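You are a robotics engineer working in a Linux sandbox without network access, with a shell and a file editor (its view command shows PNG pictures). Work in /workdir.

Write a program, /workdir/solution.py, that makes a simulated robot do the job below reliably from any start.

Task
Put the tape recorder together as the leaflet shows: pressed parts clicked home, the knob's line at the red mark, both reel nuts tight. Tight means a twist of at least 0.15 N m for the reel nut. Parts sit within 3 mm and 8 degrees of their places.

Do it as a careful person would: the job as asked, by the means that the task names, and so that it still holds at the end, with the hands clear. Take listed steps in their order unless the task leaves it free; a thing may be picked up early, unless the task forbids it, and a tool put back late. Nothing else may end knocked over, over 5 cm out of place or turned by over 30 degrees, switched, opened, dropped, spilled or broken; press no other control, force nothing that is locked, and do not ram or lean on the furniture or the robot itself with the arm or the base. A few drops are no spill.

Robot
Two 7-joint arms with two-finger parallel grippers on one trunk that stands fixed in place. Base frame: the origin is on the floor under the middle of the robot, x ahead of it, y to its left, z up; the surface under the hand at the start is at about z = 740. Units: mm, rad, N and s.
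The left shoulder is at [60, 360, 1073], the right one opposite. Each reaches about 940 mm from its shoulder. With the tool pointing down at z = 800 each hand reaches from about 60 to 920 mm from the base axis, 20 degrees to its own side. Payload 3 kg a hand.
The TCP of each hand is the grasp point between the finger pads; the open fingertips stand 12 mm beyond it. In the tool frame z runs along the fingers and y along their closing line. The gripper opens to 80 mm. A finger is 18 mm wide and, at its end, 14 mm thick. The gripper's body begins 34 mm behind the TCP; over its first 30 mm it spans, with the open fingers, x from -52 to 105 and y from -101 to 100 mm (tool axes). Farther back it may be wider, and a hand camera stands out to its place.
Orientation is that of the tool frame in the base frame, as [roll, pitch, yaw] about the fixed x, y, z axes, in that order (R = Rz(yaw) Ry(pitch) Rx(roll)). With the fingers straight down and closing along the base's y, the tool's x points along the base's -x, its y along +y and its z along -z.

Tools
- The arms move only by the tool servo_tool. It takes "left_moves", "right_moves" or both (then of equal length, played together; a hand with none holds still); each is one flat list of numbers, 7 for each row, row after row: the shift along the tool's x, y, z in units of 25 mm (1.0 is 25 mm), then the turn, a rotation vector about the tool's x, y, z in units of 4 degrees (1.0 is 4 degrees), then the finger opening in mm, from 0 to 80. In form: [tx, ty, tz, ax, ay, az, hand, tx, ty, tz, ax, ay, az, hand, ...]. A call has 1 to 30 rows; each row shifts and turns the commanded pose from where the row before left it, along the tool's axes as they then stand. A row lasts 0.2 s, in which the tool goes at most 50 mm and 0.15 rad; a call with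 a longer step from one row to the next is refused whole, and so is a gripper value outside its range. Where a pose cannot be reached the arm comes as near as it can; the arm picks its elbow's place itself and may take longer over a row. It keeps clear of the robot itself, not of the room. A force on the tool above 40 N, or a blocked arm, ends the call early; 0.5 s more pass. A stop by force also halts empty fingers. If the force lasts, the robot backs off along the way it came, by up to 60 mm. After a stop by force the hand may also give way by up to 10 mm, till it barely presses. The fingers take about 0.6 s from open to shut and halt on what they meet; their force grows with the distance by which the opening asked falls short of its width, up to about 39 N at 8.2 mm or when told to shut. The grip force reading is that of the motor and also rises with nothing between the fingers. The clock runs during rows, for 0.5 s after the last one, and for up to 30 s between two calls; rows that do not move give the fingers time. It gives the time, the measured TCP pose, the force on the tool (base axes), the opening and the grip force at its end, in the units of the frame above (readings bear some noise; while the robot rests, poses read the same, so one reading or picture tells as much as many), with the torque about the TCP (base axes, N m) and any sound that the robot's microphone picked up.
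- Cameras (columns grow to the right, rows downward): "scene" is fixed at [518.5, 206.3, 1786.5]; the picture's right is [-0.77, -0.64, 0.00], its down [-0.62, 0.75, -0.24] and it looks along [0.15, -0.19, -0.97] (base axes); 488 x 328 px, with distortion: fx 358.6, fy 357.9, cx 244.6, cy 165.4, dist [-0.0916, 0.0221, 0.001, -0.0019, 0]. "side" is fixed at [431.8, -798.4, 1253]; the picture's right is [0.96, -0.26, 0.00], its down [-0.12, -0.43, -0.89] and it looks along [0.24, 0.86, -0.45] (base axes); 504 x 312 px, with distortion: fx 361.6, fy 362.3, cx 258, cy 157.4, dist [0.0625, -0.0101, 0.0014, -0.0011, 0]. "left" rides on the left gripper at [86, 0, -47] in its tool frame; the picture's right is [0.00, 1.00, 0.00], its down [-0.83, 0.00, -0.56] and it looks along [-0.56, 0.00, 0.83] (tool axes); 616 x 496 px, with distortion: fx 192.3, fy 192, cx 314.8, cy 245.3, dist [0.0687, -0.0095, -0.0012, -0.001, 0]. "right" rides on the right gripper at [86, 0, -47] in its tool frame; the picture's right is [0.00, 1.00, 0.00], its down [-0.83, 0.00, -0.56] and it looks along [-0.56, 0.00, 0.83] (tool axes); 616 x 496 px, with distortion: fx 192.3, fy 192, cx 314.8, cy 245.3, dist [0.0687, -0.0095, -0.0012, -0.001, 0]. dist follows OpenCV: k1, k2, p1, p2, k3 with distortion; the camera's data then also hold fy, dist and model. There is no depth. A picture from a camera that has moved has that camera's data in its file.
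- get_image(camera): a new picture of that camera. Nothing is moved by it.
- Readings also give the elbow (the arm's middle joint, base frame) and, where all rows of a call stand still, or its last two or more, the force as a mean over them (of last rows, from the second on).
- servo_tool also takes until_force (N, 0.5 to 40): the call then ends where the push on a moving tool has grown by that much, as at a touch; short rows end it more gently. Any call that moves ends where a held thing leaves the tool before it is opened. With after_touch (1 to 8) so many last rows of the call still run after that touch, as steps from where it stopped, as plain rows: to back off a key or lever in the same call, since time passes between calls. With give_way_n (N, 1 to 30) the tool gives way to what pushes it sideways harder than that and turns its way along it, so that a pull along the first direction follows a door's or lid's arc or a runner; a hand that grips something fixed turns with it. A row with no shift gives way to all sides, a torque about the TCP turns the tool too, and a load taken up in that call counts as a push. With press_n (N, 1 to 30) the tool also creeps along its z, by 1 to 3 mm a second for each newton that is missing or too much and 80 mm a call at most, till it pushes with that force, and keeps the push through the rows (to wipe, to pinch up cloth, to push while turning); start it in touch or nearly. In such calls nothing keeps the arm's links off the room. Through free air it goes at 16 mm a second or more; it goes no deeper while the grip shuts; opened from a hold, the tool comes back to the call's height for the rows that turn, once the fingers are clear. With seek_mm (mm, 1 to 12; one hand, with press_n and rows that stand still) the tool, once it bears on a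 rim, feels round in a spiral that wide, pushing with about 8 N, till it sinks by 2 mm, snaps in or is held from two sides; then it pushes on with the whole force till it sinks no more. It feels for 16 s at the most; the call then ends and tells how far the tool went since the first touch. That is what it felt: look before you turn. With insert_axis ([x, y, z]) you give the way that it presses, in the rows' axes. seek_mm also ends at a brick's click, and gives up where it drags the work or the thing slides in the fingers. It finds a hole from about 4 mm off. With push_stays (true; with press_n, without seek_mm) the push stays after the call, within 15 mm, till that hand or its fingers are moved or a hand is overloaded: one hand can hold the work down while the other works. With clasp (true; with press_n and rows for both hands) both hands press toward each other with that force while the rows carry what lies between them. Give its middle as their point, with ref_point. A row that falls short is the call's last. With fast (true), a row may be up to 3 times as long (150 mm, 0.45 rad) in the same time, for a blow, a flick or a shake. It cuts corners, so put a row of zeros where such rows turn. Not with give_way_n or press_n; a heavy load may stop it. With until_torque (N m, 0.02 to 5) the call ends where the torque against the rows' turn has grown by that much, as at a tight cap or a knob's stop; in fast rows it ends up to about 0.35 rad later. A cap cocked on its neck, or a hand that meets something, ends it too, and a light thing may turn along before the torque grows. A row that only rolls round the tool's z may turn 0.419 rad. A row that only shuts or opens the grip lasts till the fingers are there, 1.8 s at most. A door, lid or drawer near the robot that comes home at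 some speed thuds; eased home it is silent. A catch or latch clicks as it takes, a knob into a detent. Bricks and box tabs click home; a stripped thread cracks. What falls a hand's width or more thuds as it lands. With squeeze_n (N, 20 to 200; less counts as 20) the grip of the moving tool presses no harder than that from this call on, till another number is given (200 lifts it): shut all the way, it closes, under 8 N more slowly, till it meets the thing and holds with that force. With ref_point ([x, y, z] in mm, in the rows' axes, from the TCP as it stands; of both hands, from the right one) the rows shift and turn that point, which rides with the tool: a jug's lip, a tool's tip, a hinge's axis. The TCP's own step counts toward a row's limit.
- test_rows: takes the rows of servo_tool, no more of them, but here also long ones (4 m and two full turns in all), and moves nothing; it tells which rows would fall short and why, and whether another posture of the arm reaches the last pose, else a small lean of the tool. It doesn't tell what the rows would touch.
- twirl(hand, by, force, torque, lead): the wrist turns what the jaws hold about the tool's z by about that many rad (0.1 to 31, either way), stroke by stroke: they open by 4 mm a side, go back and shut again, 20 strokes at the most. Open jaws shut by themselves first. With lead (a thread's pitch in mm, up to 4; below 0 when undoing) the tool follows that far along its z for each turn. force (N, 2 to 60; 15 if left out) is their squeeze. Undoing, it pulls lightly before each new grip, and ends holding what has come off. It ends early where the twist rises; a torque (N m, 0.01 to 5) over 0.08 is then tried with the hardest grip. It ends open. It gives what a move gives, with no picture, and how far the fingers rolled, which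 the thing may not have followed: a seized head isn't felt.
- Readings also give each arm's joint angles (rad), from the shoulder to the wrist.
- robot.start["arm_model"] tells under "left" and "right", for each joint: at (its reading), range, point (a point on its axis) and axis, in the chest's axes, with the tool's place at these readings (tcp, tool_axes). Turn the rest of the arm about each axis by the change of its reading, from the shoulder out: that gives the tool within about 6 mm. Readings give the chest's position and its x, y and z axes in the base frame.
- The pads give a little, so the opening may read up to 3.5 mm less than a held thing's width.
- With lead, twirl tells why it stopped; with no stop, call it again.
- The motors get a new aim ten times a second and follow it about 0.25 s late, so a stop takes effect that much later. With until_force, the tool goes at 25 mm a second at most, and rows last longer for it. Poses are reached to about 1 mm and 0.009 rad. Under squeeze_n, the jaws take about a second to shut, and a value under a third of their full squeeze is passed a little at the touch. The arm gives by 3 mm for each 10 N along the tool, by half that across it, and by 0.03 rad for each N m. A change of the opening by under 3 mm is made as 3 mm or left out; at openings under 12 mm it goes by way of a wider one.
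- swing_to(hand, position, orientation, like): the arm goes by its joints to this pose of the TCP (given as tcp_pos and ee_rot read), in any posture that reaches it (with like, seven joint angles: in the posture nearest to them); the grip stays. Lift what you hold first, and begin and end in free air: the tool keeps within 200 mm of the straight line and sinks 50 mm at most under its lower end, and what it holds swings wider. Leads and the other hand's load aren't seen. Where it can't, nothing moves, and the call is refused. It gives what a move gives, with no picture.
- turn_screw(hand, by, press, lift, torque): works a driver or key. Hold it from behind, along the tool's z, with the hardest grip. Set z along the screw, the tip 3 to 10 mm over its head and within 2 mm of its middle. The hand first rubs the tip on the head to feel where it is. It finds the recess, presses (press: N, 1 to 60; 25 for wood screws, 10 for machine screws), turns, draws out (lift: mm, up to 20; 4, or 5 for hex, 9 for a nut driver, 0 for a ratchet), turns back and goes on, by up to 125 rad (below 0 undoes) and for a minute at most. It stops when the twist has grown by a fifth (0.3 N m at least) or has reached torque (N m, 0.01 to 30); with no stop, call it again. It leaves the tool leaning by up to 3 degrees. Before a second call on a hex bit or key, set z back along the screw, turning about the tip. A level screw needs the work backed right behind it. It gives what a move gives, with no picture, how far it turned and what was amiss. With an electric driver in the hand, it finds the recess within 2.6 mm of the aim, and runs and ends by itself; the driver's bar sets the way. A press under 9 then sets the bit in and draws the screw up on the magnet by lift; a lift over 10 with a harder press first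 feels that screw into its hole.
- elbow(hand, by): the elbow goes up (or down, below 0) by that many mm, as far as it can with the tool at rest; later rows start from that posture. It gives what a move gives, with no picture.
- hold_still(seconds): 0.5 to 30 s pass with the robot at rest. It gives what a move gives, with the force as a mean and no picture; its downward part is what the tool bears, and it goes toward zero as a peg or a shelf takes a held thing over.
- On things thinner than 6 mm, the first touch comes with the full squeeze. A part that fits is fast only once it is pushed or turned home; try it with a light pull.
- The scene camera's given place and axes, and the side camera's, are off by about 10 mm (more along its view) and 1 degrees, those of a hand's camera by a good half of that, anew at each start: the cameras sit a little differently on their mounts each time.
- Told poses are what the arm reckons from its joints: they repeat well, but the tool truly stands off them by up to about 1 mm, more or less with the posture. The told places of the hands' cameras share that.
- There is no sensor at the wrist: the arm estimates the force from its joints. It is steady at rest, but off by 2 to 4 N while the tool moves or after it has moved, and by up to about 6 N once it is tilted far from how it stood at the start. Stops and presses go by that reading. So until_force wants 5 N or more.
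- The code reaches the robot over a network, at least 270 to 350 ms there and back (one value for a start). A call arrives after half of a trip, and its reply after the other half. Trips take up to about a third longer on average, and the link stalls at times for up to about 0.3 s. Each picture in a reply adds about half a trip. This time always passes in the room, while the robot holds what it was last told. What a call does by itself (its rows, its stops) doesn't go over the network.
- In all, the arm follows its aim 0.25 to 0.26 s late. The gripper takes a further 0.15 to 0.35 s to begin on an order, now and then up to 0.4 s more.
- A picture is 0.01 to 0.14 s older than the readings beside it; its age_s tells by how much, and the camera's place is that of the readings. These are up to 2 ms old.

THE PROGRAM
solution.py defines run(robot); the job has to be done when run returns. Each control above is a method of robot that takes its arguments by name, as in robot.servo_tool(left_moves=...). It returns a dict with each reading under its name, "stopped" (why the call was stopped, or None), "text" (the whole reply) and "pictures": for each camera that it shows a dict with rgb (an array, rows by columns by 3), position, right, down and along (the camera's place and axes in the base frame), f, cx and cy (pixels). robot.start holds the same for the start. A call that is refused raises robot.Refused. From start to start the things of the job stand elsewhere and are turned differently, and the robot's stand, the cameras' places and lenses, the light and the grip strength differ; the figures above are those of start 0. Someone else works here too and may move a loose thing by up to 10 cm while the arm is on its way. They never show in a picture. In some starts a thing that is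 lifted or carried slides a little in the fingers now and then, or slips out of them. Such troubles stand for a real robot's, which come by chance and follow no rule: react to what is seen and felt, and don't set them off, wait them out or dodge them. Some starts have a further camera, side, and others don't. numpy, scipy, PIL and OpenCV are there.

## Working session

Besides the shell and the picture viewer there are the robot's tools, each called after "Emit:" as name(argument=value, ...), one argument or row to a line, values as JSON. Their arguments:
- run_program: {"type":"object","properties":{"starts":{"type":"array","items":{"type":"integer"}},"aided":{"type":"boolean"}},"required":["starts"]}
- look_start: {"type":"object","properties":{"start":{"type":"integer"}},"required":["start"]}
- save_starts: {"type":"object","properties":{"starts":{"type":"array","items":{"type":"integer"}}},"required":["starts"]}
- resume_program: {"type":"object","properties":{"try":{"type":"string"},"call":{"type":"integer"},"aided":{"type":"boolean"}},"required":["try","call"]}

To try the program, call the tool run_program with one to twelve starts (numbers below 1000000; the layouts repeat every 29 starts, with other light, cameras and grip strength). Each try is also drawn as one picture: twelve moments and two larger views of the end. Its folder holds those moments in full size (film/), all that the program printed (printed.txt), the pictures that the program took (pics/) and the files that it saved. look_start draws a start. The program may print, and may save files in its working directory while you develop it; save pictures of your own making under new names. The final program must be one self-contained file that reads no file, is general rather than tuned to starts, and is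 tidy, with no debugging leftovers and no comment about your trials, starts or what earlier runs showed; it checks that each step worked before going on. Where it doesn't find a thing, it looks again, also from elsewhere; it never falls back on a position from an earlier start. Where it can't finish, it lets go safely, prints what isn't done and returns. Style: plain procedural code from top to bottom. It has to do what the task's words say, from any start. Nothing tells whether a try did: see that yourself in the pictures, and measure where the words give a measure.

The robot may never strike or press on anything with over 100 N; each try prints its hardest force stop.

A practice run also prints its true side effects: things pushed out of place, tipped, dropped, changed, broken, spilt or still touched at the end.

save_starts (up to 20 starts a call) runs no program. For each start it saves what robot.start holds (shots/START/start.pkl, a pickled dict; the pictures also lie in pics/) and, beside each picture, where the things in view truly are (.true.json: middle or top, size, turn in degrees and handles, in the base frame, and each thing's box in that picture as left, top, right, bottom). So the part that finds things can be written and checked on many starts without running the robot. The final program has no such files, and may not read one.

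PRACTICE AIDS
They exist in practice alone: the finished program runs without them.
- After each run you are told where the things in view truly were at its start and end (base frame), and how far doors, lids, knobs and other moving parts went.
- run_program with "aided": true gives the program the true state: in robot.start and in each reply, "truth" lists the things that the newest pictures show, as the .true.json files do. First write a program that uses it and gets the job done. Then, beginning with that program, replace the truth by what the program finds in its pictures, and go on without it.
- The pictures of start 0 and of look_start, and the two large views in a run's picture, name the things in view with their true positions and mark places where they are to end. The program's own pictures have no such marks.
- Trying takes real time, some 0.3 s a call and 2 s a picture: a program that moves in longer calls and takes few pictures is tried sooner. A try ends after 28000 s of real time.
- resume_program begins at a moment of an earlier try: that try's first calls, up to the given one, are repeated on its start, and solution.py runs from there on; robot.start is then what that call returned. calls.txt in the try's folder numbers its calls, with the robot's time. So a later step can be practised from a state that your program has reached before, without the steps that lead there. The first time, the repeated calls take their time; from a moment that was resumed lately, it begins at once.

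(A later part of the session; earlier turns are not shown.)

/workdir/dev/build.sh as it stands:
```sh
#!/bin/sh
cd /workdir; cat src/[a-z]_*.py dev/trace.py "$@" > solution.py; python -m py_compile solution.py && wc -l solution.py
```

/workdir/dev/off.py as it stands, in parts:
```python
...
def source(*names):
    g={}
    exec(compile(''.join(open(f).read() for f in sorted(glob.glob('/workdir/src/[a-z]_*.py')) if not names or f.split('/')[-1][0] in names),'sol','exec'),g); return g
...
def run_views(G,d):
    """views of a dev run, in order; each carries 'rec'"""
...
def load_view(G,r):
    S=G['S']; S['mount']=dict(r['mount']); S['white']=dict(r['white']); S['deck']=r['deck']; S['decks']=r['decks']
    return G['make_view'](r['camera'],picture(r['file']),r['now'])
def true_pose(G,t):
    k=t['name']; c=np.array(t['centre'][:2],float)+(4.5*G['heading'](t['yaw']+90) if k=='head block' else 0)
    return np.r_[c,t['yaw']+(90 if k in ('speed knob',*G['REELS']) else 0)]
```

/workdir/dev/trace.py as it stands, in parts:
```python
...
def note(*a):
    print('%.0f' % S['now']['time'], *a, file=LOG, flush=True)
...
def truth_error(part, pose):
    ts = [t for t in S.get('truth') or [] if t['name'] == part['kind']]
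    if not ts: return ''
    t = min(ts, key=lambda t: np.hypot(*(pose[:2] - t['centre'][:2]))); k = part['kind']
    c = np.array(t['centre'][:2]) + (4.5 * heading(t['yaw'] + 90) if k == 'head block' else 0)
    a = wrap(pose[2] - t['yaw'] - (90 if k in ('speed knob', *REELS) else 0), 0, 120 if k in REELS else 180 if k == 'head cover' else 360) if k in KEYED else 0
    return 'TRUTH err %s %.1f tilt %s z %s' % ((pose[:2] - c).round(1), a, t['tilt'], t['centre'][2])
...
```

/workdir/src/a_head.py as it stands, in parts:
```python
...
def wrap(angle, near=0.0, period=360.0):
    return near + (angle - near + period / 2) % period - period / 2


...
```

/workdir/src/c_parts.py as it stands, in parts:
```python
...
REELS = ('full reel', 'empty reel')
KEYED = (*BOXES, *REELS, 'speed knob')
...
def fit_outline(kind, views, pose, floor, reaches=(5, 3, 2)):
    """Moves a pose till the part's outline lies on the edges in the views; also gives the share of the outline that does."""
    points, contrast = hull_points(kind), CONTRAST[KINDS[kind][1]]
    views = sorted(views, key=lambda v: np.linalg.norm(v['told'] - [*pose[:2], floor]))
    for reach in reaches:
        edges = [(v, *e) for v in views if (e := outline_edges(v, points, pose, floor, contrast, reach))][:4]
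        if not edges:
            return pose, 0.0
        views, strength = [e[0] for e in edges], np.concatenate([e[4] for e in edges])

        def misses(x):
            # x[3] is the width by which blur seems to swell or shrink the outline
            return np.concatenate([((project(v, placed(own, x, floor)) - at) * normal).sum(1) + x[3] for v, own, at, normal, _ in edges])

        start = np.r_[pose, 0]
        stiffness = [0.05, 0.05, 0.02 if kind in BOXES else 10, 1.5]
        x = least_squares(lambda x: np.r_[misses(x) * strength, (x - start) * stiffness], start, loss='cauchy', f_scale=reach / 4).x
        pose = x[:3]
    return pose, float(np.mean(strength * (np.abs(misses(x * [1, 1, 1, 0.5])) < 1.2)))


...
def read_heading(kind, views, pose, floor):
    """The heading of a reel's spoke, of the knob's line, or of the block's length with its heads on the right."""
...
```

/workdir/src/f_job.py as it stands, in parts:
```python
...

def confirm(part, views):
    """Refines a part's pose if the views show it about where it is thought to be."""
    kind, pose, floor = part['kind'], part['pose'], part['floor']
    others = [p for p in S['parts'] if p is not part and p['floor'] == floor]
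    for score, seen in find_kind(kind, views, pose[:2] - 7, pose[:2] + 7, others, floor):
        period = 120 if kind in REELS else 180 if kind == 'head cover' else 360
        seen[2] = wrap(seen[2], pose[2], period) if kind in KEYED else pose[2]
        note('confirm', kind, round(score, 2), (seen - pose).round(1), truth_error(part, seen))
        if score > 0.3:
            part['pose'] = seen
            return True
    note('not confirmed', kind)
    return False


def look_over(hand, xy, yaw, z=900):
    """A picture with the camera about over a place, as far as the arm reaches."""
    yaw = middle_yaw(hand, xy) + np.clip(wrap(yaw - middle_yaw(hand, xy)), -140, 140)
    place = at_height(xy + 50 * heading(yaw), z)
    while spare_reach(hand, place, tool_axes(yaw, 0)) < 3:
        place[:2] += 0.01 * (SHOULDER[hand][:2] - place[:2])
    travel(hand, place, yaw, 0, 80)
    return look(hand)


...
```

View /workdir/dev/m.png

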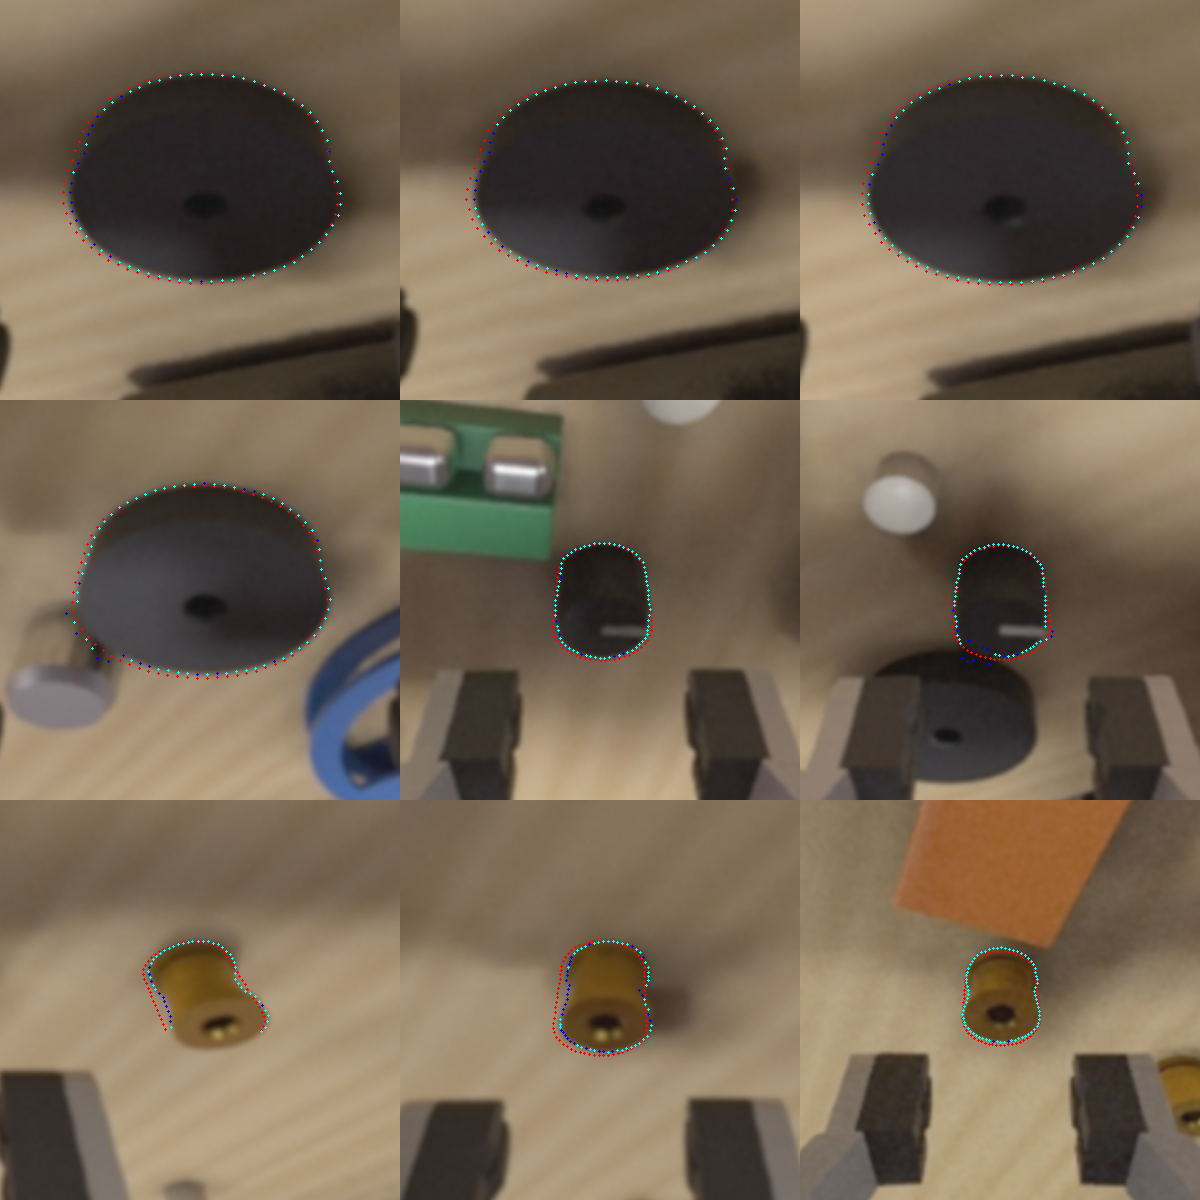

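```bash
cd /workdir; cat > dev/v5.py <<'EOF'
from off import *
G=source(); rng=np.random.default_rng(0); res={}
for d in sys.argv[1:]:
    R=run_views(G,'/workdir/runs/'+d); seen=set()
    for r in R:
        if not r['white'] or not r['truth']: continue
        key=(tuple(np.round(np.array(r['now'][r['camera']+'_tcp_pos'])/8)),round(r['now'][r['camera']+'_grip_width']/5))
        if key in seen: continue
        seen.add(key); v=load_view(G,r)
        for t in r['truth']:
            k=t['name']
            if k not in G['KINDS'] or np.hypot(*(v['tcp'][:2]-t['centre'][:2]))>(75 if 'reel' in k[-4:] else 20) or v['tcp'][2]-t['centre'][2]<25 or v['tcp'][2]-t['centre'][2]>80: continue
            p=true_pose(G,t); floor=t['centre'][2]-(9 if k=='head block' else G['KINDS'][k][4]/2)
            if abs(floor-740)<3: floor=740
            q,s=G['fit_outline'](k,[v],p+rng.normal(size=3)*[1.5,1.5,2],floor,(10,5,3,2))
            neg=[G['fit_outline'](k,[v],p+np.r_[40*G['heading'](a),0],floor,(10,5,3,2))[1] for a in (0,90,180,270)]
            print(d,int(r['t']),k,'floor',floor,'support %.2f'%s,'err',(q-p).round(1),'neg',np.round(neg,2))
EOF
cd dev; python v5.py 018_start1 018_start3
```

```text
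018_start1 55 reel platter floor 740 support 0.93 err [0.2 0.9 1.3] neg [0.09 0.06 0.05 0.09]
018_start1 73 reel platter floor 740 support 0.99 err [0.  0.5 0.7] neg [0.17 0.1  0.11 0.01]
018_start1 88 reel platter floor 740 support 0.76 err [ 0.3  0.8 -1.4] neg [0.1  0.13 0.01 0.02]
018_start1 135 reel platter floor 740 support 0.62 err [-0.3  0.9  0.1] neg [0.14 0.1  0.04 0.03]
018_start1 153 reel platter floor 740 support 0.78 err [ 0.1  1.2 -2.5] neg [0.08 0.04 0.09 0.22]
018_start1 164 head block floor 740 support 0.72 err [-0.9 -0.2  0.2] neg [0.02 0.   0.01 0.06]
018_start1 181 head block floor 740 support 0.83 err [ 0.3 -1.4  0.2] neg [0.19 0.   0.25 0.  ]
018_start1 186 speed knob floor 740 support 0.83 err [-0.1 -0.7  0.7] neg [0.21 0.17 0.06 0.13]
018_start1 201 speed knob floor 740 support 0.74 err [ 0.9 -0.3 -1.5] neg [0.17 0.   0.11 0.02]
018_start1 231 guide roller floor 740 support 0.63 err [0.7 1.1 0.4] neg [0.   0.01 0.   0.01]
018_start3 55 head cover floor 740 support 0.93 err [ 0.1  0.4 -0.1] neg [0.16 0.06 0.01 0.11]
018_start3 73 head cover floor 740 support 0.89 err [ 0.  -0.4  0. ] neg [0.07 0.2  0.09 0.31]
018_start3 82 reel platter floor 740 support 0.94 err [0.4 0.7 1.6] neg [0.24 0.14 0.03 0.05]
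018_start3 103 reel platter floor 740 support 0.91 err [-0.7  0.3  3. ] neg [0.06 0.09 0.05 0.05]
018_start3 110 pinch roller floor 740 support 0.96 err [0.1 1.1 0.5] neg [0.23 0.   0.1  0.06]
018_start3 127 pinch roller floor 740 support 0.89 err [-0.1 -0.2  3.9] neg [0.2  0.03 0.06 0.  ]
018_start3 132 speed knob floor 740 support 0.82 err [-0.3  0.4  0.7] neg [0.36 0.22 0.05 0.04]
018_start3 149 speed knob floor 740 support 0.78 err [-0.   0.5  1.3] neg [0.1  0.07 0.14 0.03]
018_start3 159 guide roller floor 740 support 0.90 err [-0.3  1.1  0.9] neg [0.   0.12 0.02 0.04]
018_start3 314 guide roller floor 740 support 0.92 err [-0.1  0.7 -1.3] neg [0.   0.09 0.02 0.15]
```

```bash
cd /workdir; python - <<'EOF'
import re
s=open('src/f_job.py').read()
a=s.index('def confirm(part, views):'); b=s.index('def look_over(')
s=s[:a]+'''def confirm(part, views):
    """Refines a part's pose if the views show it about where it is thought to be."""
    kind, pose, floor = part['kind'], part['pose'], part['floor']
    seen, support = fit_outline(kind, views, pose, floor, (10, 5, 3, 2))
    period = 120 if kind in REELS else 180 if kind == 'head cover' else 360
    seen[2] = wrap(read_heading(kind, views, seen, floor), pose[2], period) if kind in KEYED else pose[2]
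    note('confirm', kind, round(support, 2), (seen - pose).round(1), truth_error(part, seen))
    if support > 0.48:
        part['pose'] = seen
    return support > 0.48


'''+s[b:]
open('src/f_job.py','w').write(s)
s=open('src/c_parts.py').read()
s=s.replace("            return pose, 0.0\n","            return pose.copy(), 0.0\n")
open('src/c_parts.py','w').write(s)
EOF
dev/build.sh
```

```text
1244 solution.py
```

Emit:
run_program(
  starts=[1,3],
  aided=true,
)

```text
start 1: the program ran to its end; ended at 912 s after 472 calls; force stops 0; side effects: none; picture: runs/019_start1/film.png
truly, at the start (base frame, mm): tape recorder middle [883.0, 26.0, 792.0], turned -97.0 degrees; reel platter middle [687.0, -28.0, 745.0], turned 81.0 degrees; full reel middle [838.0, -261.0, 746.0], turned -91.0 degrees; guide roller middle [626.0, 254.0, 747.0], turned -25.0 degrees; reel platter middle [620.0, -167.0, 745.0], turned 149.0 degrees; empty reel middle [799.0, 283.0, 746.0], turned -74.0 degrees; guide roller middle [564.0, 141.0, 747.0], turned -174.0 degrees; pinch roller middle [600.0, 316.0, 747.0], turned 28.0 degrees; reel nut middle [674.0, 248.0, 748.0], turned 142.0 degrees; reel nut middle [590.0, -270.0, 748.0], turned 162.0 degrees; roller cap middle [697.0, 49.0, 746.0], turned -88.0 degrees; roller cap middle [764.0, -174.0, 746.0], turned -102.0 degrees; roller cap middle [692.0, -224.0, 746.0], turned 145.0 degrees; head block middle [616.0, 112.0, 749.0], turned -74.0 degrees; head cover middle [726.0, -293.0, 752.0], turned -157.0 degrees; speed knob middle [698.0, -167.0, 748.0], turned 93.0 degrees
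truly, at the end (base frame, mm): tape recorder middle [708.0, 29.0, 792.0], turned -90.0 degrees; reel platter middle [750.0, 101.0, 817.0], turned 21.0 degrees; full reel middle [750.0, 100.0, 828.0], turned -83.0 degrees; guide roller middle [657.0, 146.0, 819.0], turned 5.0 degrees; reel platter middle [751.0, -43.0, 817.0], turned -150.0 degrees; empty reel middle [751.0, -44.0, 828.0], turned -96.0 degrees; guide roller middle [659.0, -90.0, 819.0], turned 171.0 degrees; pinch roller middle [635.0, -30.0, 819.0], turned 29.0 degrees; reel nut middle [674.0, 248.0, 748.0], turned 142.0 degrees; reel nut middle [590.0, -270.0, 748.0], turned 162.0 degrees; roller cap middle [657.0, 146.0, 833.0], turned -137.0 degrees; roller cap middle [635.0, -30.0, 833.0], turned -161.0 degrees; roller cap middle [659.0, -90.0, 833.0], turned 112.0 degrees; head block middle [650.0, 40.0, 822.0], turned -90.0 degrees; head cover middle [650.0, 40.0, 824.0], turned -89.0 degrees; speed knob middle [624.0, 106.0, 822.0], turned -98.0 degrees
Traceback (most recent call last):
  File "solution.py", line 1242, in run
    _run(robot)
    ~~~~^^^^^^^
  File "solution.py", line 1208, in run
    raise RuntimeError(f"the {site['kind']} could not be mounted")
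RuntimeError: the reel nut could not be mounted

start 3: the program ran to its end; ended at 1194 s after 528 calls; force stops 0; side effects: none; picture: runs/019_start3/film.png
truly, at the start (base frame, mm): tape recorder middle [871.0, 13.0, 792.0], turned -90.0 degrees; reel platter middle [931.0, 247.0, 745.0], turned 119.0 degrees; full reel middle [854.0, -268.0, 746.0], turned -25.0 degrees; guide roller middle [661.0, 162.0, 747.0], turned 30.0 degrees; reel platter middle [710.0, -109.0, 745.0], turned -80.0 degrees; empty reel middle [780.0, 247.0, 746.0], turned -85.0 degrees; guide roller middle [724.0, 142.0, 747.0], turned -75.0 degrees; pinch roller middle [601.0, 170.0, 747.0], turned -22.0 degrees; reel nut middle [675.0, 303.0, 748.0], turned -83.0 degrees; reel nut middle [709.0, -279.0, 748.0], turned 128.0 degrees; roller cap middle [730.0, -226.0, 746.0], turned -169.0 degrees; roller cap middle [727.0, 26.0, 746.0], turned -19.0 degrees; roller cap middle [659.0, -51.0, 746.0], turned 59.0 degrees; head block middle [618.0, 297.0, 749.0], turned 146.0 degrees; head cover middle [645.0, 13.0, 752.0], turned 167.0 degrees; speed knob middle [718.0, -29.0, 748.0], turned -111.0 degrees
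truly, at the end (base frame, mm): tape recorder middle [711.0, 13.0, 792.0], turned -90.0 degrees; full reel middle [754.0, 86.0, 828.0], turned 31.0 degrees; guide roller middle [661.0, 132.0, 819.0], turned -28.0 degrees; reel platter middle [752.0, -59.0, 817.0], turned 10.0 degrees; empty reel middle [752.0, -60.0, 828.0], turned -94.0 degrees; guide roller middle [660.0, -104.0, 819.0], turned 15.0 degrees; pinch roller middle [637.0, -44.0, 819.0], turned -52.0 degrees; reel nut middle [753.0, 85.0, 841.0], turned -124.0 degrees; reel nut middle [709.0, -279.0, 748.0], turned 128.0 degrees; roller cap middle [660.0, -105.0, 833.0], turned 161.0 degrees; roller cap middle [661.0, 131.0, 833.0], turned 132.0 degrees; roller cap middle [636.0, -44.0, 833.0], turned 28.0 degrees; head block middle [653.0, 26.0, 822.0], turned -90.0 degrees; head cover middle [653.0, 26.0, 824.0], turned 90.0 degrees; speed knob middle [627.0, 92.0, 822.0], turned -92.0 degrees; green plug middle [715.0, -406.0, 745.0], turned 0.0 degrees
Traceback (most recent call last):
  File "solution.py", line 1242, in run
    _run(robot)
    ~~~~^^^^^^^
  File "solution.py", line 1208, in run
    raise RuntimeError(f"the {site['kind']} could not be mounted")
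RuntimeError: the reel nut could not be mounted
```

```bash
cd /workdir; grep -v '^   \.' runs/019_start1/log.txt | tail -n +11 | cut -c1-150
```

```text
20 shift reel platter right [ 619. -166.    0.] [ 620.   -176.63] yaw 20 0 31
55 confirm reel platter 0.88 [ 1.5 -0.4  0. ] TRUTH err [0.9 0.6] 0.0 tilt 0 z 745.0
61 took reel platter miss [ 0.1 -0.   0.2] w 52.6
70 confirm reel platter 0.96 [ 0.1 -0.   0. ] TRUTH err [0.1 0.4] 0.0 tilt 0 z 745.0
70 shift reel platter left [688. -27.  -0.] [655.   293.37] yaw -30 0 15
85 confirm reel platter 0.93 [ 0.9 -0.9  0. ] TRUTH err [1.6 0.5] 0.0 tilt 0 z 745.0
94 took reel platter miss [0.2 0.5 0.4] w 52.3
103 confirm reel platter 0.94 [ 0.3 -0.   0. ] TRUTH err [0.3 0.3] 0.0 tilt 0 z 745.0
103 shift head block right [621. 115. 287.] [ 730.   -196.63] yaw 17 0 28
114 confirm head block 0.64 [-1.1 -1.9 -0.9] TRUTH err [-0.6 -0.5] -0.2 tilt 0 z 749.0
121 took head block miss [-0.1 -0.4 -0.7] w 47.8
131 confirm head block 0.78 [-0.  -0.7  0.2] TRUTH err [ 1.  -0.8] 0.2 tilt 0 z 749.0
131 shift speed knob right [ 698. -168.  177.] [ 655.   -221.63] yaw 97 0 15
136 confirm speed knob 0.85 [ 0.6  0.3 -7. ] TRUTH err [ 0.3 -0.4] -12.7 tilt 0 z 748.0
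144 took speed knob miss [-0.2  0.1 -0.5] w 20.9
153 confirm speed knob 0.76 [ 1.3 -0.1 -1.1] TRUTH err [0.3 0.3] -13.1 tilt 0 z 748.0
153 shift guide roller left [564. 141.  -0.] [585.   233.37] yaw -70 0 32
164 confirm guide roller 0.75 [ 0.3 -0.1  0. ] TRUTH err [ 0.3 -0.1] 0.0 tilt 0 z 747.0
170 took guide roller miss [-0.   0.2  0.3] w 16.8
179 confirm guide roller 0.81 [1.2 0.7 0. ] TRUTH err [1.2 0.1] 0.0 tilt 0 z 747.0
179 shift roller cap left [698.  50.   0.] [710.   283.37] yaw -10 0 23
185 confirm roller cap 0.68 [-0.9 -0.6  0. ] TRUTH err [0.3 0.8] 0.0 tilt 0 z 746.0
191 took roller cap miss [-0.  -0.2 -0.7] w 13.2
200 confirm roller cap 0.48 [-1.3  0.9  0. ] TRUTH err [-1.3  1.3] 0.0 tilt 0 z 746.0
208 again roller cap 0.87 [710.2 283.6   0. ] TRUTH err [0.2 0.6] 0.0 tilt 0 z 746.0
213 confirm reel platter 1.0 [-1.5 -0.7  0. ] TRUTH err [-1.3 -0.4] 0.0 tilt 0 z 745.0
213 confirm reel platter 1.0 [-0.8  0.9  0. ] TRUTH err [-0.5  1.3] 0.0 tilt 0 z 745.0
213 confirm head cover 0.96 [-1.5  0.7  0.1] TRUTH err [-1.6  0.3] 0.1 tilt 0 z 752.0
213 confirm head block 0.94 [-2.7  0.8 -0.3] TRUTH err [-1.7 -0.1] -0.1 tilt 0 z 749.0
213 confirm pinch roller 0.93 [0.6 0.9 0. ] TRUTH err [0.2 0.7] 0.0 tilt 0 z 747.0
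213 confirm speed knob 0.94 [-2.   0.2 20.4] TRUTH err [-1.7  0.5] 7.4 tilt 0 z 748.0
213 confirm reel nut 0.89 [-0.8  0.5  0. ] TRUTH err [-0.1  0.5] 0.0 tilt 0 z 748.0
213 confirm reel nut 0.99 [-0.1  0.5  0. ] TRUTH err [-1.5 -0.2] 0.0 tilt 0 z 748.0
213 confirm guide roller 0.88 [0.2 0.7 0. ] TRUTH err [0.7 1.1] 0.0 tilt 0 z 747.0
213 confirm guide roller 0.99 [-0.9  0.1  0. ] TRUTH err [0.3 0.3] 0.0 tilt 0 z 747.0
213 confirm roller cap 0.24 [-2.3  0.4  0. ] TRUTH err [-2.8  0.8] 0.0 tilt 0 z 746.0
213 confirm roller cap 0.24 [ 2.5 -1.3  0. ] TRUTH err [ 2.6 -0.4] 0.0 tilt 0 z 746.0
213 confirm roller cap 0.49 [6.  3.9 0. ] TRUTH err [6.2 4.6] 0.0 tilt 0 z 746.0
226 again roller cap 0.95 [ 691.5 -223.5    0. ] TRUTH err [-0.5  0.5] 0.0 tilt 0 z 746.0
236 again roller cap 0.94 [ 763.2 -173.2    0. ] TRUTH err [-0.8  0.8] 0.0 tilt 0 z 746.0
257 pulled [799.6  28.4 -93.8] [801.44  26.48 -93.73]
277 pulled [710.   28.3 -90.2] [711.82  28.11 -89.58]
292 pulled [708.1  28.3 -89.8] [708.34  27.81 -89.74]
313 deck left [708.74  29.17 -89.33] 0.2 [ 4.52 -9.51 15.98 -0.33  0.8  -0.59]
339 deck right [708.08  28.66 -89.47] 0.2 [-1.35 -2.67  0.1   0.93  0.19  0.37]
339 keep 1
339 mount head block right [ 727. -197.   -0.] yaw 90 1 7
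346 confirm head block 0.75 [ 1.8 -0.4  1.1] TRUTH err [ 0.2 -0.5] 1.0 tilt 0 z 749.0
355 took head block miss [ 0.1  0.5 -0.6] w 47.5
361 deck check [-0.18  0.36]
364 aimed head block [ 0.2 -0.2 -0.2]
365 touch head block 7.4 [0.0, 0.1, -1.0]
373 pressed head block 0.3 True
377 confirm head block 0.35 [-1.   0.7 -1.6] TRUTH err [-0.8  1.1] -1.0 tilt 0 z 822.0
377 keep 2
377 mount speed knob right [ 654. -221. -121.] yaw -41 81 12
382 confirm speed knob 0.74 [ 0.6 -0.2  0.7] TRUTH err [-1.1  0.3] 8.1 tilt 0 z 748.0
388 took speed knob miss [ 0.2  0.2 -0.3] w 20.6
395 deck check None
398 aimed speed knob [-0.1 -0.1  0. ]
401 touch speed knob 1.8 [-0.4, 0.1, 1.0]
407 pressed speed knob 0.2 True
412 confirm speed knob 0.91 [ 0.2 -0.   1. ] TRUTH err [-0.2 -0. ] 9.6 tilt 0 z 822.0
412 keep 3
412 mount head cover right [ 724. -293.   23.] yaw -67 1 7
419 confirm head cover 0.9 [ 1.1 -0.  -0.1] TRUTH err [-0.4  0.3] 0.1 tilt 0 z 752.0
428 took head cover miss [ 0.  -0.3  0.2] w 55.0
433 deck check [0.19 0.35]
438 aimed head cover [-0.4  1.   0.3]
442 touch head cover 1.3 [-1.6, -0.5, 2.1]
448 pressed head cover 0.0 True
453 confirm head cover 0.94 [ 0.2 -0.7 -0. ] TRUTH err [ 0.3 -0.4] -0.4 tilt 0 z 824.0
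453 keep 4
453 mount pinch roller left [600. 317.   0.] yaw -50 -49 16
461 confirm pinch roller 0.7 [ 0.9 -0.4  0. ] TRUTH err [1.1 0.2] 0.0 tilt 0 z 747.0
467 took pinch roller miss [-0.6 -0.  -1. ] w 26.9
472 deck check None
477 aimed pinch roller [-0.2  0.9  0.2]
482 touch pinch roller 0.1 [0.1, -1.3, 0.9]
482 pressed pinch roller 0.1 False
485 confirm pinch roller 0.75 [0.7 0.2 0. ] TRUTH err [0.7 0.4] 0.0 tilt 0 z 819.0
485 keep 5
485 mount guide roller left [627. 255.  -0.] yaw -100 -69 6
490 confirm guide roller 0.79 [-0.1 -0.7  0. ] TRUTH err [0.6 0.4] 0.0 tilt 0 z 747.0
498 took guide roller miss [ 0.9 -0.1 -0.4] w 16.8
502 deck check [ 0.25 -0.11]
507 aimed guide roller [-0.3  0.8 -0.1]
511 touch guide roller 0.0 [-1.2, -0.5, 5.1]
511 pressed guide roller 0.0 False
515 confirm guide roller 0.76 [ 0.5 -0.4  0. ] TRUTH err [0.7 0. ] 0.0 tilt 0 z 819.0
515 keep 6
515 mount guide roller left [ 585.  234. -310.] yaw -30 -79 15
519 confirm guide roller 0.76 [ 0.4 -0.2  0. ] TRUTH err [0.8 0. ] 0.0 tilt 0 z 747.0
528 took guide roller miss [-0.8  0.5 -0.6] w 17.3
533 deck check [-0.54 -0.39]
538 aimed guide roller [-0.4  0.1  0.4]
541 touch guide roller 14.2 [-0.1, -1.2, 0.5]
549 pressed guide roller 0.1 False
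552 confirm guide roller 0.73 [ 0.7 -0.5  0. ] TRUTH err [ 1.4 -0.1] 0.0 tilt 0 z 819.0
552 keep 7
552 mount roller cap right [ 763. -173.    0.] yaw 90 31 5
561 confirm roller cap 0.67 [ 0.4 -1.2  0. ] TRUTH err [-0.4 -0.4] 0.0 tilt 0 z 746.0
567 took roller cap miss [-0.2  0.3  0.4] w 13.0
572 deck check [ 0.02 -0.02]
575 aimed roller cap [-0.3  0.1  0.2]
578 touch roller cap 1.6 [-1.5, -0.6, 2.2]
580 pressed roller cap 0.5 True
583 confirm roller cap 0.66 [0.5 0.3 0. ] TRUTH err [0.5 0.4] 0.0 tilt 0 z 833.0
583 keep 8
583 mount roller cap left [716. 288.   0.] yaw 0 -59 11
591 confirm roller cap 0.39 [ 5.5 -4.4  0. ] TRUTH err [11.7  0.2] 0.0 tilt 0 z 746.0
599 again roller cap 0.88 [710.3 283.9  -0. ] TRUTH err [0.3 0.9] 0.0 tilt 0 z 746.0
599 mount roller cap left [710. 284.  -0.] yaw 0 -59 9
605 confirm roller cap 0.63 [-0.4  0.   0. ] TRUTH err [-0.1  0.9] 0.0 tilt 0 z 746.0
612 took roller cap miss [0.2 0.2 0.5] w 13.2
617 deck check [ 0.3  -0.23]
622 aimed roller cap [-0.2  0.1  0.5]
624 touch roller cap 1.7 [-0.4, -0.1, 1.3]
626 pressed roller cap 0.5 True
630 confirm roller cap 0.37 [ 0.8 -0.3  0. ] TRUTH err [1.  0.1] 0.0 tilt 0 z 833.0
630 keep 9
630 mount roller cap right [ 691. -224.    0.] yaw 110 81 31
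639 confirm roller cap 0.64 [ 0.4 -0.5  0. ] TRUTH err [-0.1  0. ] 0.0 tilt 0 z 746.0
645 took roller cap miss [ 0.3 -0.   0.2] w 13.0
649 deck check [-0.11  0.38]
654 aimed roller cap [-0.6 -0.4 -0.1]
657 touch roller cap 1.8 [1.4, -2.0, 1.7]
659 pressed roller cap 0.5 True
662 confirm roller cap 0.51 [-0.3  0.1  0. ] TRUTH err [0.4 0.5] 0.0 tilt 0 z 833.0
662 keep 10
662 mount reel platter left [ 654.  294. -400.] yaw -40 -59 21
670 confirm reel platter 0.97 [ 0.8 -0.6  0. ] TRUTH err [0.3 0.7] 0.0 tilt 0 z 745.0
679 took reel platter miss [-0.   0.2 -0.2] w 52.3
683 deck check [ 0.35 -0.12]
686 aimed reel platter [-0.1 -0.4  0.2]
692 touch reel platter 0.1 [-0.9, -1.5, 5.0]
692 pressed reel platter 0.1 False
696 confirm reel platter 0.92 [0.5 0.7 0. ] TRUTH err [0.1 1.1] 0.0 tilt 0 z 817.0
696 keep 11
696 mount reel platter right [ 619. -177.   70.] yaw 90 81 8
705 confirm reel platter 0.96 [1.  0.6 0. ] TRUTH err [-0.3  0.2] 0.0 tilt 0 z 745.0
714 took reel platter miss [-0.6 -0.4 -0.6] w 52.3
718 deck check [-0.09 -0.46]
723 aimed reel platter [ 0.1 -0.4  0.2]
729 touch reel platter -0.2 [-2.0, 0.1, 2.4]
729 pressed reel platter -0.2 False
732 confirm reel platter 0.96 [-0.1 -0.1  0. ] TRUTH err [0.1 0.3] 0.0 tilt 0 z 817.0
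732 keep 12
732 mount full reel right [ 839. -261.   -2.] yaw 68 71 26
736 confirm full reel 0.71 [-0.4  0.3 -7.1] TRUTH err [0.3 0.8] -7.7 tilt 0 z 746.0
736 mount full reel right [ 838. -260.   -9.] yaw 61 71 29
740 confirm full reel 0.76 [-0.2 -0.   0.4] TRUTH err [0.2 0.7] -7.3 tilt 0 z 746.0
747 took full reel miss [ 0.3 -0.  -0.7] w 8.4
752 confirm full reel 0.94 [-0.4 -1.  -0.4] TRUTH err [-0.   0.5] -6.8 tilt 0 z 864.0
755 aimed full reel [ 0.1 -0.   0. ]
760 touch full reel -0.3 [-2.5, -1.5, 2.9]
760 pressed full reel -0.3 False
763 confirm full reel 0.8 [ 0.2 -0.6  3.7] TRUTH err [-0.1  0.8] -2.7 tilt 0 z 828.0
763 keep 13
763 mount empty reel left [800. 285.  17.] yaw -73 -89 15
772 confirm empty reel 0.5 [ 0.8 -0.5  2.3] TRUTH err [1.4 1.7] 3.4 tilt 0 z 746.0
780 took empty reel miss [ 0.5 -0.   0.4] w 6.2
785 confirm empty reel 0.0 [ 0.   0.  -4.3] TRUTH err [1.  3.3] 1.3 tilt 0 z 863.0
790 aimed empty reel [-0.7  0.1 -0.3]
792 touch empty reel 18.2 [-0.6, -1.5, -1.0]
796 pressed empty reel -2.1 False
800 confirm empty reel 0.27 [ 1.1 -0.4 -3.4] TRUTH err [1.3 1. ] 3.2 tilt 0 z 828.0
800 keep 14
800 mount reel nut left [674. 249.  -0.] yaw -90 -59 23
804 confirm reel nut 0.07 [1.1 1.7 0. ] TRUTH err [1.  2.3] 0.0 tilt 0 z 748.0
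814 again reel nut 0.97 [674.6 248.1  -0. ] TRUTH err [0.6 0.1] 0.0 tilt 0 z 748.0
814 mount reel nut left [675. 248.  -0.] yaw -90 -59 22
818 confirm reel nut 0.11 [0.6 2.7 0. ] TRUTH err [1.3 2.8] 0.0 tilt 0 z 748.0
828 again reel nut 0.97 [674.7 248.3   0. ] TRUTH err [0.7 0.3] 0.0 tilt 0 z 748.0
828 mount reel nut left [675. 248.   0.] yaw -90 -59 22
832 confirm reel nut 0.08 [0.8 3.8 0. ] TRUTH err [1.6 4.1] 0.0 tilt 0 z 748.0
842 again reel nut 0.97 [674.8 248.1   0. ] TRUTH err [0.8 0.1] 0.0 tilt 0 z 748.0
842 mount reel nut left [675. 248.   0.] yaw -90 -59 22
846 confirm reel nut 0.07 [0.6 2.3 0. ] TRUTH err [1.3 2.4] 0.0 tilt 0 z 748.0
856 again reel nut 0.96 [674.8 248.2  -0. ] TRUTH err [0.8 0.2] 0.0 tilt 0 z 748.0
856 mount reel nut left [675. 248.  -0.] yaw -90 -59 22
860 confirm reel nut 0.14 [-0.1  2.5  0. ] TRUTH err [0.7 2.8] 0.0 tilt 0 z 748.0
870 again reel nut 0.96 [674.6 248.   -0. ] TRUTH err [ 0.6 -0. ] 0.0 tilt 0 z 748.0
870 mount reel nut left [675. 248.  -0.] yaw -90 -59 22
873 confirm reel nut 0.07 [0.3 2.6 0. ] TRUTH err [0.9 2.5] 0.0 tilt 0 z 748.0
883 again reel nut 0.96 [674.8 248.1  -0. ] TRUTH err [0.8 0.1] 0.0 tilt 0 z 748.0
883 mount reel nut left [675. 248.  -0.] yaw -90 -59 22
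887 confirm reel nut 0.1 [0.4 4.  0. ] TRUTH err [1.2 4.1] 0.0 tilt 0 z 748.0
897 again reel nut 0.96 [674.7 248.1  -0. ] TRUTH err [0.7 0.1] 0.0 tilt 0 z 748.0
897 mount reel nut left [675. 248.  -0.] yaw -90 -59 22
901 confirm reel nut 0.06 [1.  2.2 0. ] TRUTH err [1.7 2.3] 0.0 tilt 0 z 748.0
911 again reel nut 0.97 [674.7 248.2  -0. ] TRUTH err [0.7 0.2] 0.0 tilt 0 z 748.0
Traceback (most recent call last):
  File "solution.py", line 1242, in run
    _run(robot)
    ~~~~^^^^^^^
  File "solution.py", line 1208, in run
    raise RuntimeError(f"the {site['kind']} could not be mounted")
RuntimeError: the reel nut could not be mounted
```

View /workdir/runs/019_start1/film.png

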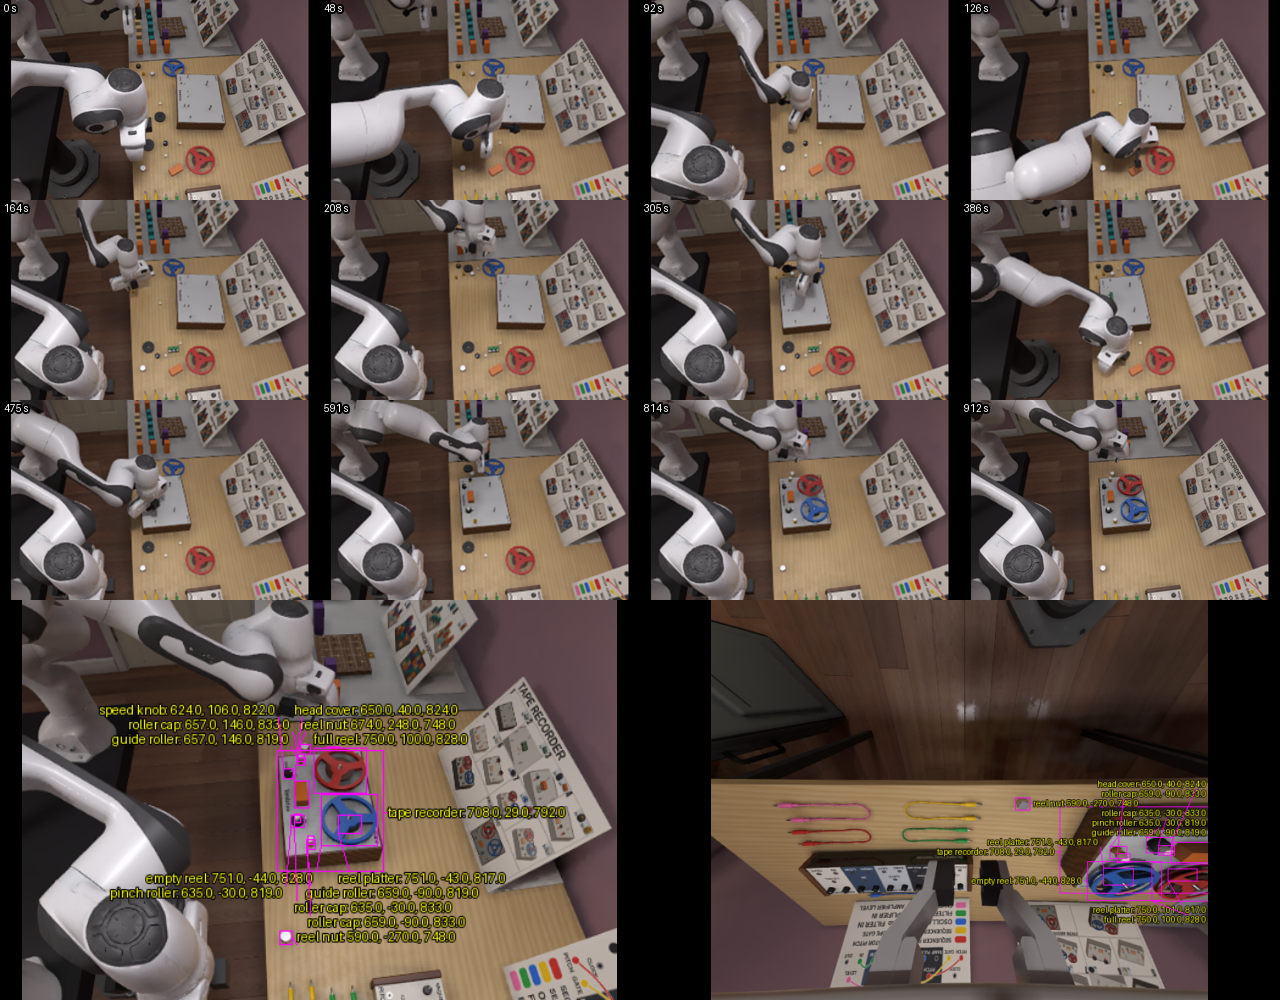

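```bash
cd /workdir; grep -v '^   \.' runs/019_start3/log.txt | tail -n +11 | grep -v 'took\|aimed\|deck check' | cut -c1-130 | awk '$1>190' | head -110; ls -l --time-style=full-iso runs/019_start1/log.txt runs/019_start3/log.txt solution.py runs/019_start1/pics/000_left.png; grep -n 'twirl' -B1 -A1 runs/019_start3/log.txt | cut -c1-400
```

```text
209 confirm guide roller 0.89 [1.4 0.7 0. ] TRUTH err [0.4 0.4] 0.0 tilt 0 z 747.0
209 shift roller cap right [659. -51.  -0.] [ 625.   -191.33] yaw 20 0 38
218 confirm roller cap 0.02 [ 0.5 -2.4  0. ] TRUTH err [ 26.1 -64.6] 0.0 tilt 0 z 746.0
228 again roller cap 0.76 [632.7  11.1   0. ] TRUTH err [-0.3  0.1] 0.0 tilt 0 z 746.0
228 shift roller cap right [633.  11.   0.] [ 625.   -191.33] yaw 40 0 34
232 confirm roller cap 0.88 [-1.1 -1.2  0. ] TRUTH err [-1.3 -1.1] 0.0 tilt 0 z 746.0
247 confirm roller cap 0.78 [1.1 0.2 0. ] TRUTH err [-0.9 -1.2] 0.0 tilt 0 z 746.0
247 shift roller cap right [727.  27.  -0.] [ 635.   -221.33] yaw 180 -30 10
255 confirm roller cap 0.58 [-0.3 -1.2  0. ] TRUTH err [-0.2  0.2] 0.0 tilt 0 z 746.0
278 confirm roller cap 0.78 [ 0.2 -0.3  0. ] TRUTH err [-0.8  0.3] 0.0 tilt 0 z 746.0
282 confirm reel platter 0.95 [ 0.3 -1.   0. ] TRUTH err [-0.8  0.1] 0.0 tilt 0 z 745.0
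282 confirm head cover 0.93 [ 0.3 -0.2 -0.2] TRUTH err [-0.  0.] 0.1 tilt 0 z 752.0
282 confirm head block 0.75 [-0.9 -0.6 -0.1] TRUTH err [-0.8 -1.2] 0.1 tilt 0 z 749.0
282 confirm pinch roller 1.0 [ 0.8 -0.8  0. ] TRUTH err [ 0.4 -0.5] 0.0 tilt 0 z 747.0
282 confirm speed knob 0.87 [1.7 1.5 2.2] TRUTH err [0.4 1. ] 5.4 tilt 0 z 748.0
282 confirm reel nut 0.53 [-0.5 -0.2  0. ] TRUTH err [-0.5 -0.2] 0.0 tilt 0 z 748.0
282 confirm reel nut 0.83 [-1.1  0.5  0. ] TRUTH err [-1.4  0.8] 0.0 tilt 0 z 748.0
282 confirm guide roller 0.91 [0.  0.1 0. ] TRUTH err [ 0.8 -0.1] 0.0 tilt 0 z 747.0
282 confirm guide roller 0.94 [ 0.3 -0.1  0. ] TRUTH err [0.8 0.3] 0.0 tilt 0 z 747.0
282 confirm roller cap 0.23 [ 1.7 -0.7  0. ] TRUTH err [ 1.4 -0.1] 0.0 tilt 0 z 746.0
282 confirm roller cap 0.75 [0.2 1.4 0. ] TRUTH err [-0.7  0.2] 0.0 tilt 0 z 746.0
282 confirm roller cap 0.58 [-1.  0.  0.] TRUTH err [-1.7  0.4] 0.0 tilt 0 z 746.0
296 again roller cap 0.96 [ 729.4 -225.4   -0. ] TRUTH err [-0.6  0.6] 0.0 tilt 0 z 746.0
318 pulled [791.3  13.7 -89.8] [791.84  12.54 -89.56]
338 pulled [709.4  13.6 -90. ] [710.2   12.93 -90.42]
359 deck left [711.09  13.41 -90.14] 0.18 [ 0.3   2.35 -1.95 -1.1  -0.79  0.03]
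385 deck right [710.19  13.13 -90.25] 0.19 [-0.44  6.65 -5.51 -0.22 -0.55 -1.41]
385 keep 1
385 mount head block left [615. 292. 146.] yaw -124 0 5
394 confirm head block 0.96 [ 0.8  0.9 -0.7] TRUTH err [ 0.  -0.3] -0.6 tilt 0 z 749.0
413 touch head block 0.9 [-1.9, 0.4, 5.1]
419 pressed head block 0.0 True
423 confirm head block 0.61 [-0.3  1.  -0.5] TRUTH err [-0.8  0.4] -0.7 tilt 0 z 822.0
423 keep 2
423 mount speed knob right [ 761. -189.   70.] yaw 90 20 5
432 confirm speed knob 0.74 [-1.8 -0.9 -3.6] TRUTH err [-1.4  0.1] 1.8 tilt 0 z 748.0
453 touch speed knob 5.0 [0.3, 0.5, -1.2]
459 pressed speed knob 0.5 True
463 confirm speed knob 0.85 [-0.4  0.1  2.9] TRUTH err [-0.5 -0.3] 4.7 tilt 0 z 822.0
463 keep 3
463 mount head cover left [ 646.  218. -270.] yaw -90 -90 7
473 confirm head cover 0.89 [0.1 0.1 0.3] TRUTH err [0.  0.1] 0.4 tilt 0 z 752.0
492 touch head cover 1.4 [0.1, -0.7, 1.1]
497 pressed head cover 0.1 True
502 confirm head cover 0.85 [0.5 0.6 0.1] TRUTH err [0.  0.1] -0.1 tilt 0 z 824.0
502 keep 4
502 mount pinch roller left [595. 243. -40.] yaw -40 -30 26
507 confirm pinch roller 0.97 [ 0.4 -0.1  0. ] TRUTH err [ 0.7 -0.6] 0.0 tilt 0 z 747.0
526 touch pinch roller 12.8 [-0.6, -1.4, 1.8]
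536 pressed pinch roller -0.4 False
538 confirm pinch roller 0.96 [0.9 0.5 0. ] TRUTH err [ 0.3 -0. ] 0.0 tilt 0 z 819.0
538 keep 5
538 mount guide roller left [ 676.  254. -420.] yaw -60 -60 11
543 confirm guide roller 0.89 [-0.2 -0.2  0. ] TRUTH err [ 0.6 -0.3] 0.0 tilt 0 z 747.0
561 touch guide roller 13.8 [0.4, -0.9, 0.6]
568 pressed guide roller 0.2 False
570 confirm guide roller 0.9 [0.3 0.2 0. ] TRUTH err [ 0.4 -0.4] 0.0 tilt 0 z 819.0
570 keep 6
570 mount guide roller left [ 712.  289. -210.] yaw -30 -90 8
574 confirm guide roller 0.89 [-0.6  0.1  0. ] TRUTH err [0.2 0.3] 0.0 tilt 0 z 747.0
594 touch guide roller 14.0 [-2.1, -1.9, 0.1]
599 pressed guide roller 0.1 False
602 confirm guide roller 0.95 [0.4 0.1 0. ] TRUTH err [ 0.6 -0.5] 0.0 tilt 0 z 819.0
602 keep 7
602 mount roller cap right [ 626. -190.   50.] yaw 90 40 6
612 confirm roller cap 0.75 [-0.3 -1.3  0. ] TRUTH err [-1.  -1.1] 0.0 tilt 0 z 746.0
628 touch roller cap 6.2 [-0.9, -0.8, -0.1]
631 pressed roller cap 0.7 True
636 confirm roller cap 0.8 [-0.4  0.7  0. ] TRUTH err [0.1 0.3] 0.0 tilt 0 z 833.0
636 keep 8
636 mount roller cap right [ 634. -222. -250.] yaw 50 90 25
640 confirm roller cap 0.81 [ 0.3 -0.7  0. ] TRUTH err [-1.5 -0.3] 0.0 tilt 0 z 746.0
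659 touch roller cap 1.4 [-0.1, -0.4, 0.4]
661 pressed roller cap 0.2 True
666 confirm roller cap 0.85 [-0.7 -0.6  0. ] TRUTH err [-0.7 -0.1] 0.0 tilt 0 z 833.0
666 keep 9
666 mount roller cap right [ 729. -225.   -0.] yaw 120 90 10
671 confirm roller cap 0.77 [ 0.5 -1.4  0. ] TRUTH err [-0.  -0.9] 0.0 tilt 0 z 746.0
691 touch roller cap 1.9 [0.5, -1.4, 0.1]
693 pressed roller cap 0.3 True
697 confirm roller cap 0.68 [-0.8  0.2  0. ] TRUTH err [-0.6  0.6] 0.0 tilt 0 z 833.0
697 keep 10
697 shift reel platter left [931. 248.  -0.] [635.   273.67] yaw -180 -45 14
710 confirm reel platter 0.92 [-0.6 -0.4  0. ] TRUTH err [-0.3  0.6] 0.0 tilt 0 z 745.0
727 confirm reel platter 0.99 [ 0.2 -0.8  0. ] TRUTH err [ 0.2 -0.2] 0.0 tilt 0 z 745.0
727 mount reel platter left [ 635.  273. -360.] yaw -100 -70 13
734 confirm reel platter 1.0 [ 0.5 -0.1  0. ] TRUTH err [ 0.7 -0.3] 0.0 tilt 0 z 745.0
756 touch reel platter -0.1 [-2.4, -1.5, 0.5]
756 pressed reel platter -0.1 False
759 confirm reel platter 0.94 [ 0.8 -0.   0. ] TRUTH err [0.7 0.1] 0.0 tilt 0 z 817.0
759 keep 11
759 mount reel platter right [ 695. -192.   90.] yaw 90 90 8
768 confirm reel platter 0.92 [-0.4 -0.1  0. ] TRUTH err [-1.2 -0. ] 0.0 tilt 0 z 745.0
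791 touch reel platter -0.5 [-0.7, -0.4, 2.4]
791 pressed reel platter -0.5 False
794 confirm reel platter 0.93 [-1.2  0.3  0. ] TRUTH err [-0.8  0.4] 0.0 tilt 0 z 817.0
794 keep 12
794 mount full reel right [ 853. -268.  -53.] yaw 57 110 23
798 confirm full reel 0.22 [-0.6  0.3 -2.3] TRUTH err [-1.5  0.1] -0.4 tilt 0 z 746.0
807 again full reel 0.95 [ 852.5 -268.3  -54.7] TRUTH err [-1.5 -0.3] 0.3 tilt 0 z 746.0
807 mount full reel right [ 853. -268.  -55.] yaw 55 110 22
812 confirm full reel 0.28 [ 0.2  0.2 -1.5] TRUTH err [-1.3 -0.1] -1.2 tilt 0 z 746.0
821 again full reel 0.92 [ 852.6 -268.3  -54.8] TRUTH err [-1.4 -0.3] 0.2 tilt 0 z 746.0
821 mount full reel right [ 853. -268.  -55.] yaw 55 110 21
826 confirm full reel 0.55 [-0.3  0.  -1.4] TRUTH err [-1.7 -0.3] -1.2 tilt 0 z 746.0
836 confirm full reel 0.05 [-7.3 -5.9  4. ] TRUTH err [-8.3 -5.5] 2.8 tilt 0 z 864.0
844 touch full reel -0.2 [-0.2, -2.0, 2.0]
844 pressed full reel -0.2 False
847 confirm full reel 0.46 [ 0.1 -0.1  0.3] TRUTH err [-1. -1.] -0.9 tilt 0 z 828.0
847 keep 13
-rw-r--r-- 1 agent agent  38239 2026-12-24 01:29:36.368295319 +0000 runs/019_start1/log.txt
-rw-r--r-- 1 agent agent 361320 1970-01-01 00:00:00.000000000 +0000 runs/019_start1/pics/000_left.png
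-rw-r--r-- 1 agent agent  43057 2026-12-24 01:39:50.748317774 +0000 runs/019_start3/log.txt
-rw-r--r-- 1 agent agent  61559 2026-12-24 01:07:02.768784538 +0000 solution.py
551-   . 975.7  l p[752.8, 85.1, 851.6] F[-1.3, -2.9, -1.0] w39.4 fingers rolled: 18.675 strokes: 7
552:976 twirl 4.5
553-   . 1039.4  l p[752.7, 85.5, 850.3] F[-0.1, -2.8, -0.5] w40.3 fingers rolled: 15.708 strokes: 6
554:1039 twirl 3.2
555-   . 1075.7  l p[752.5, 85.9, 849.6] F[-0.7, -3.9, -0.2] w39.6 fingers rolled: 3.997 strokes: 4 stopped: the twist at the wrist rose to the torque asked for
556:1076 twirl 2.5
557-   . 1077.2  l p[752.5, 85.9, 849.6] F[-0.5, -3.9, -0.2] w36.5
```

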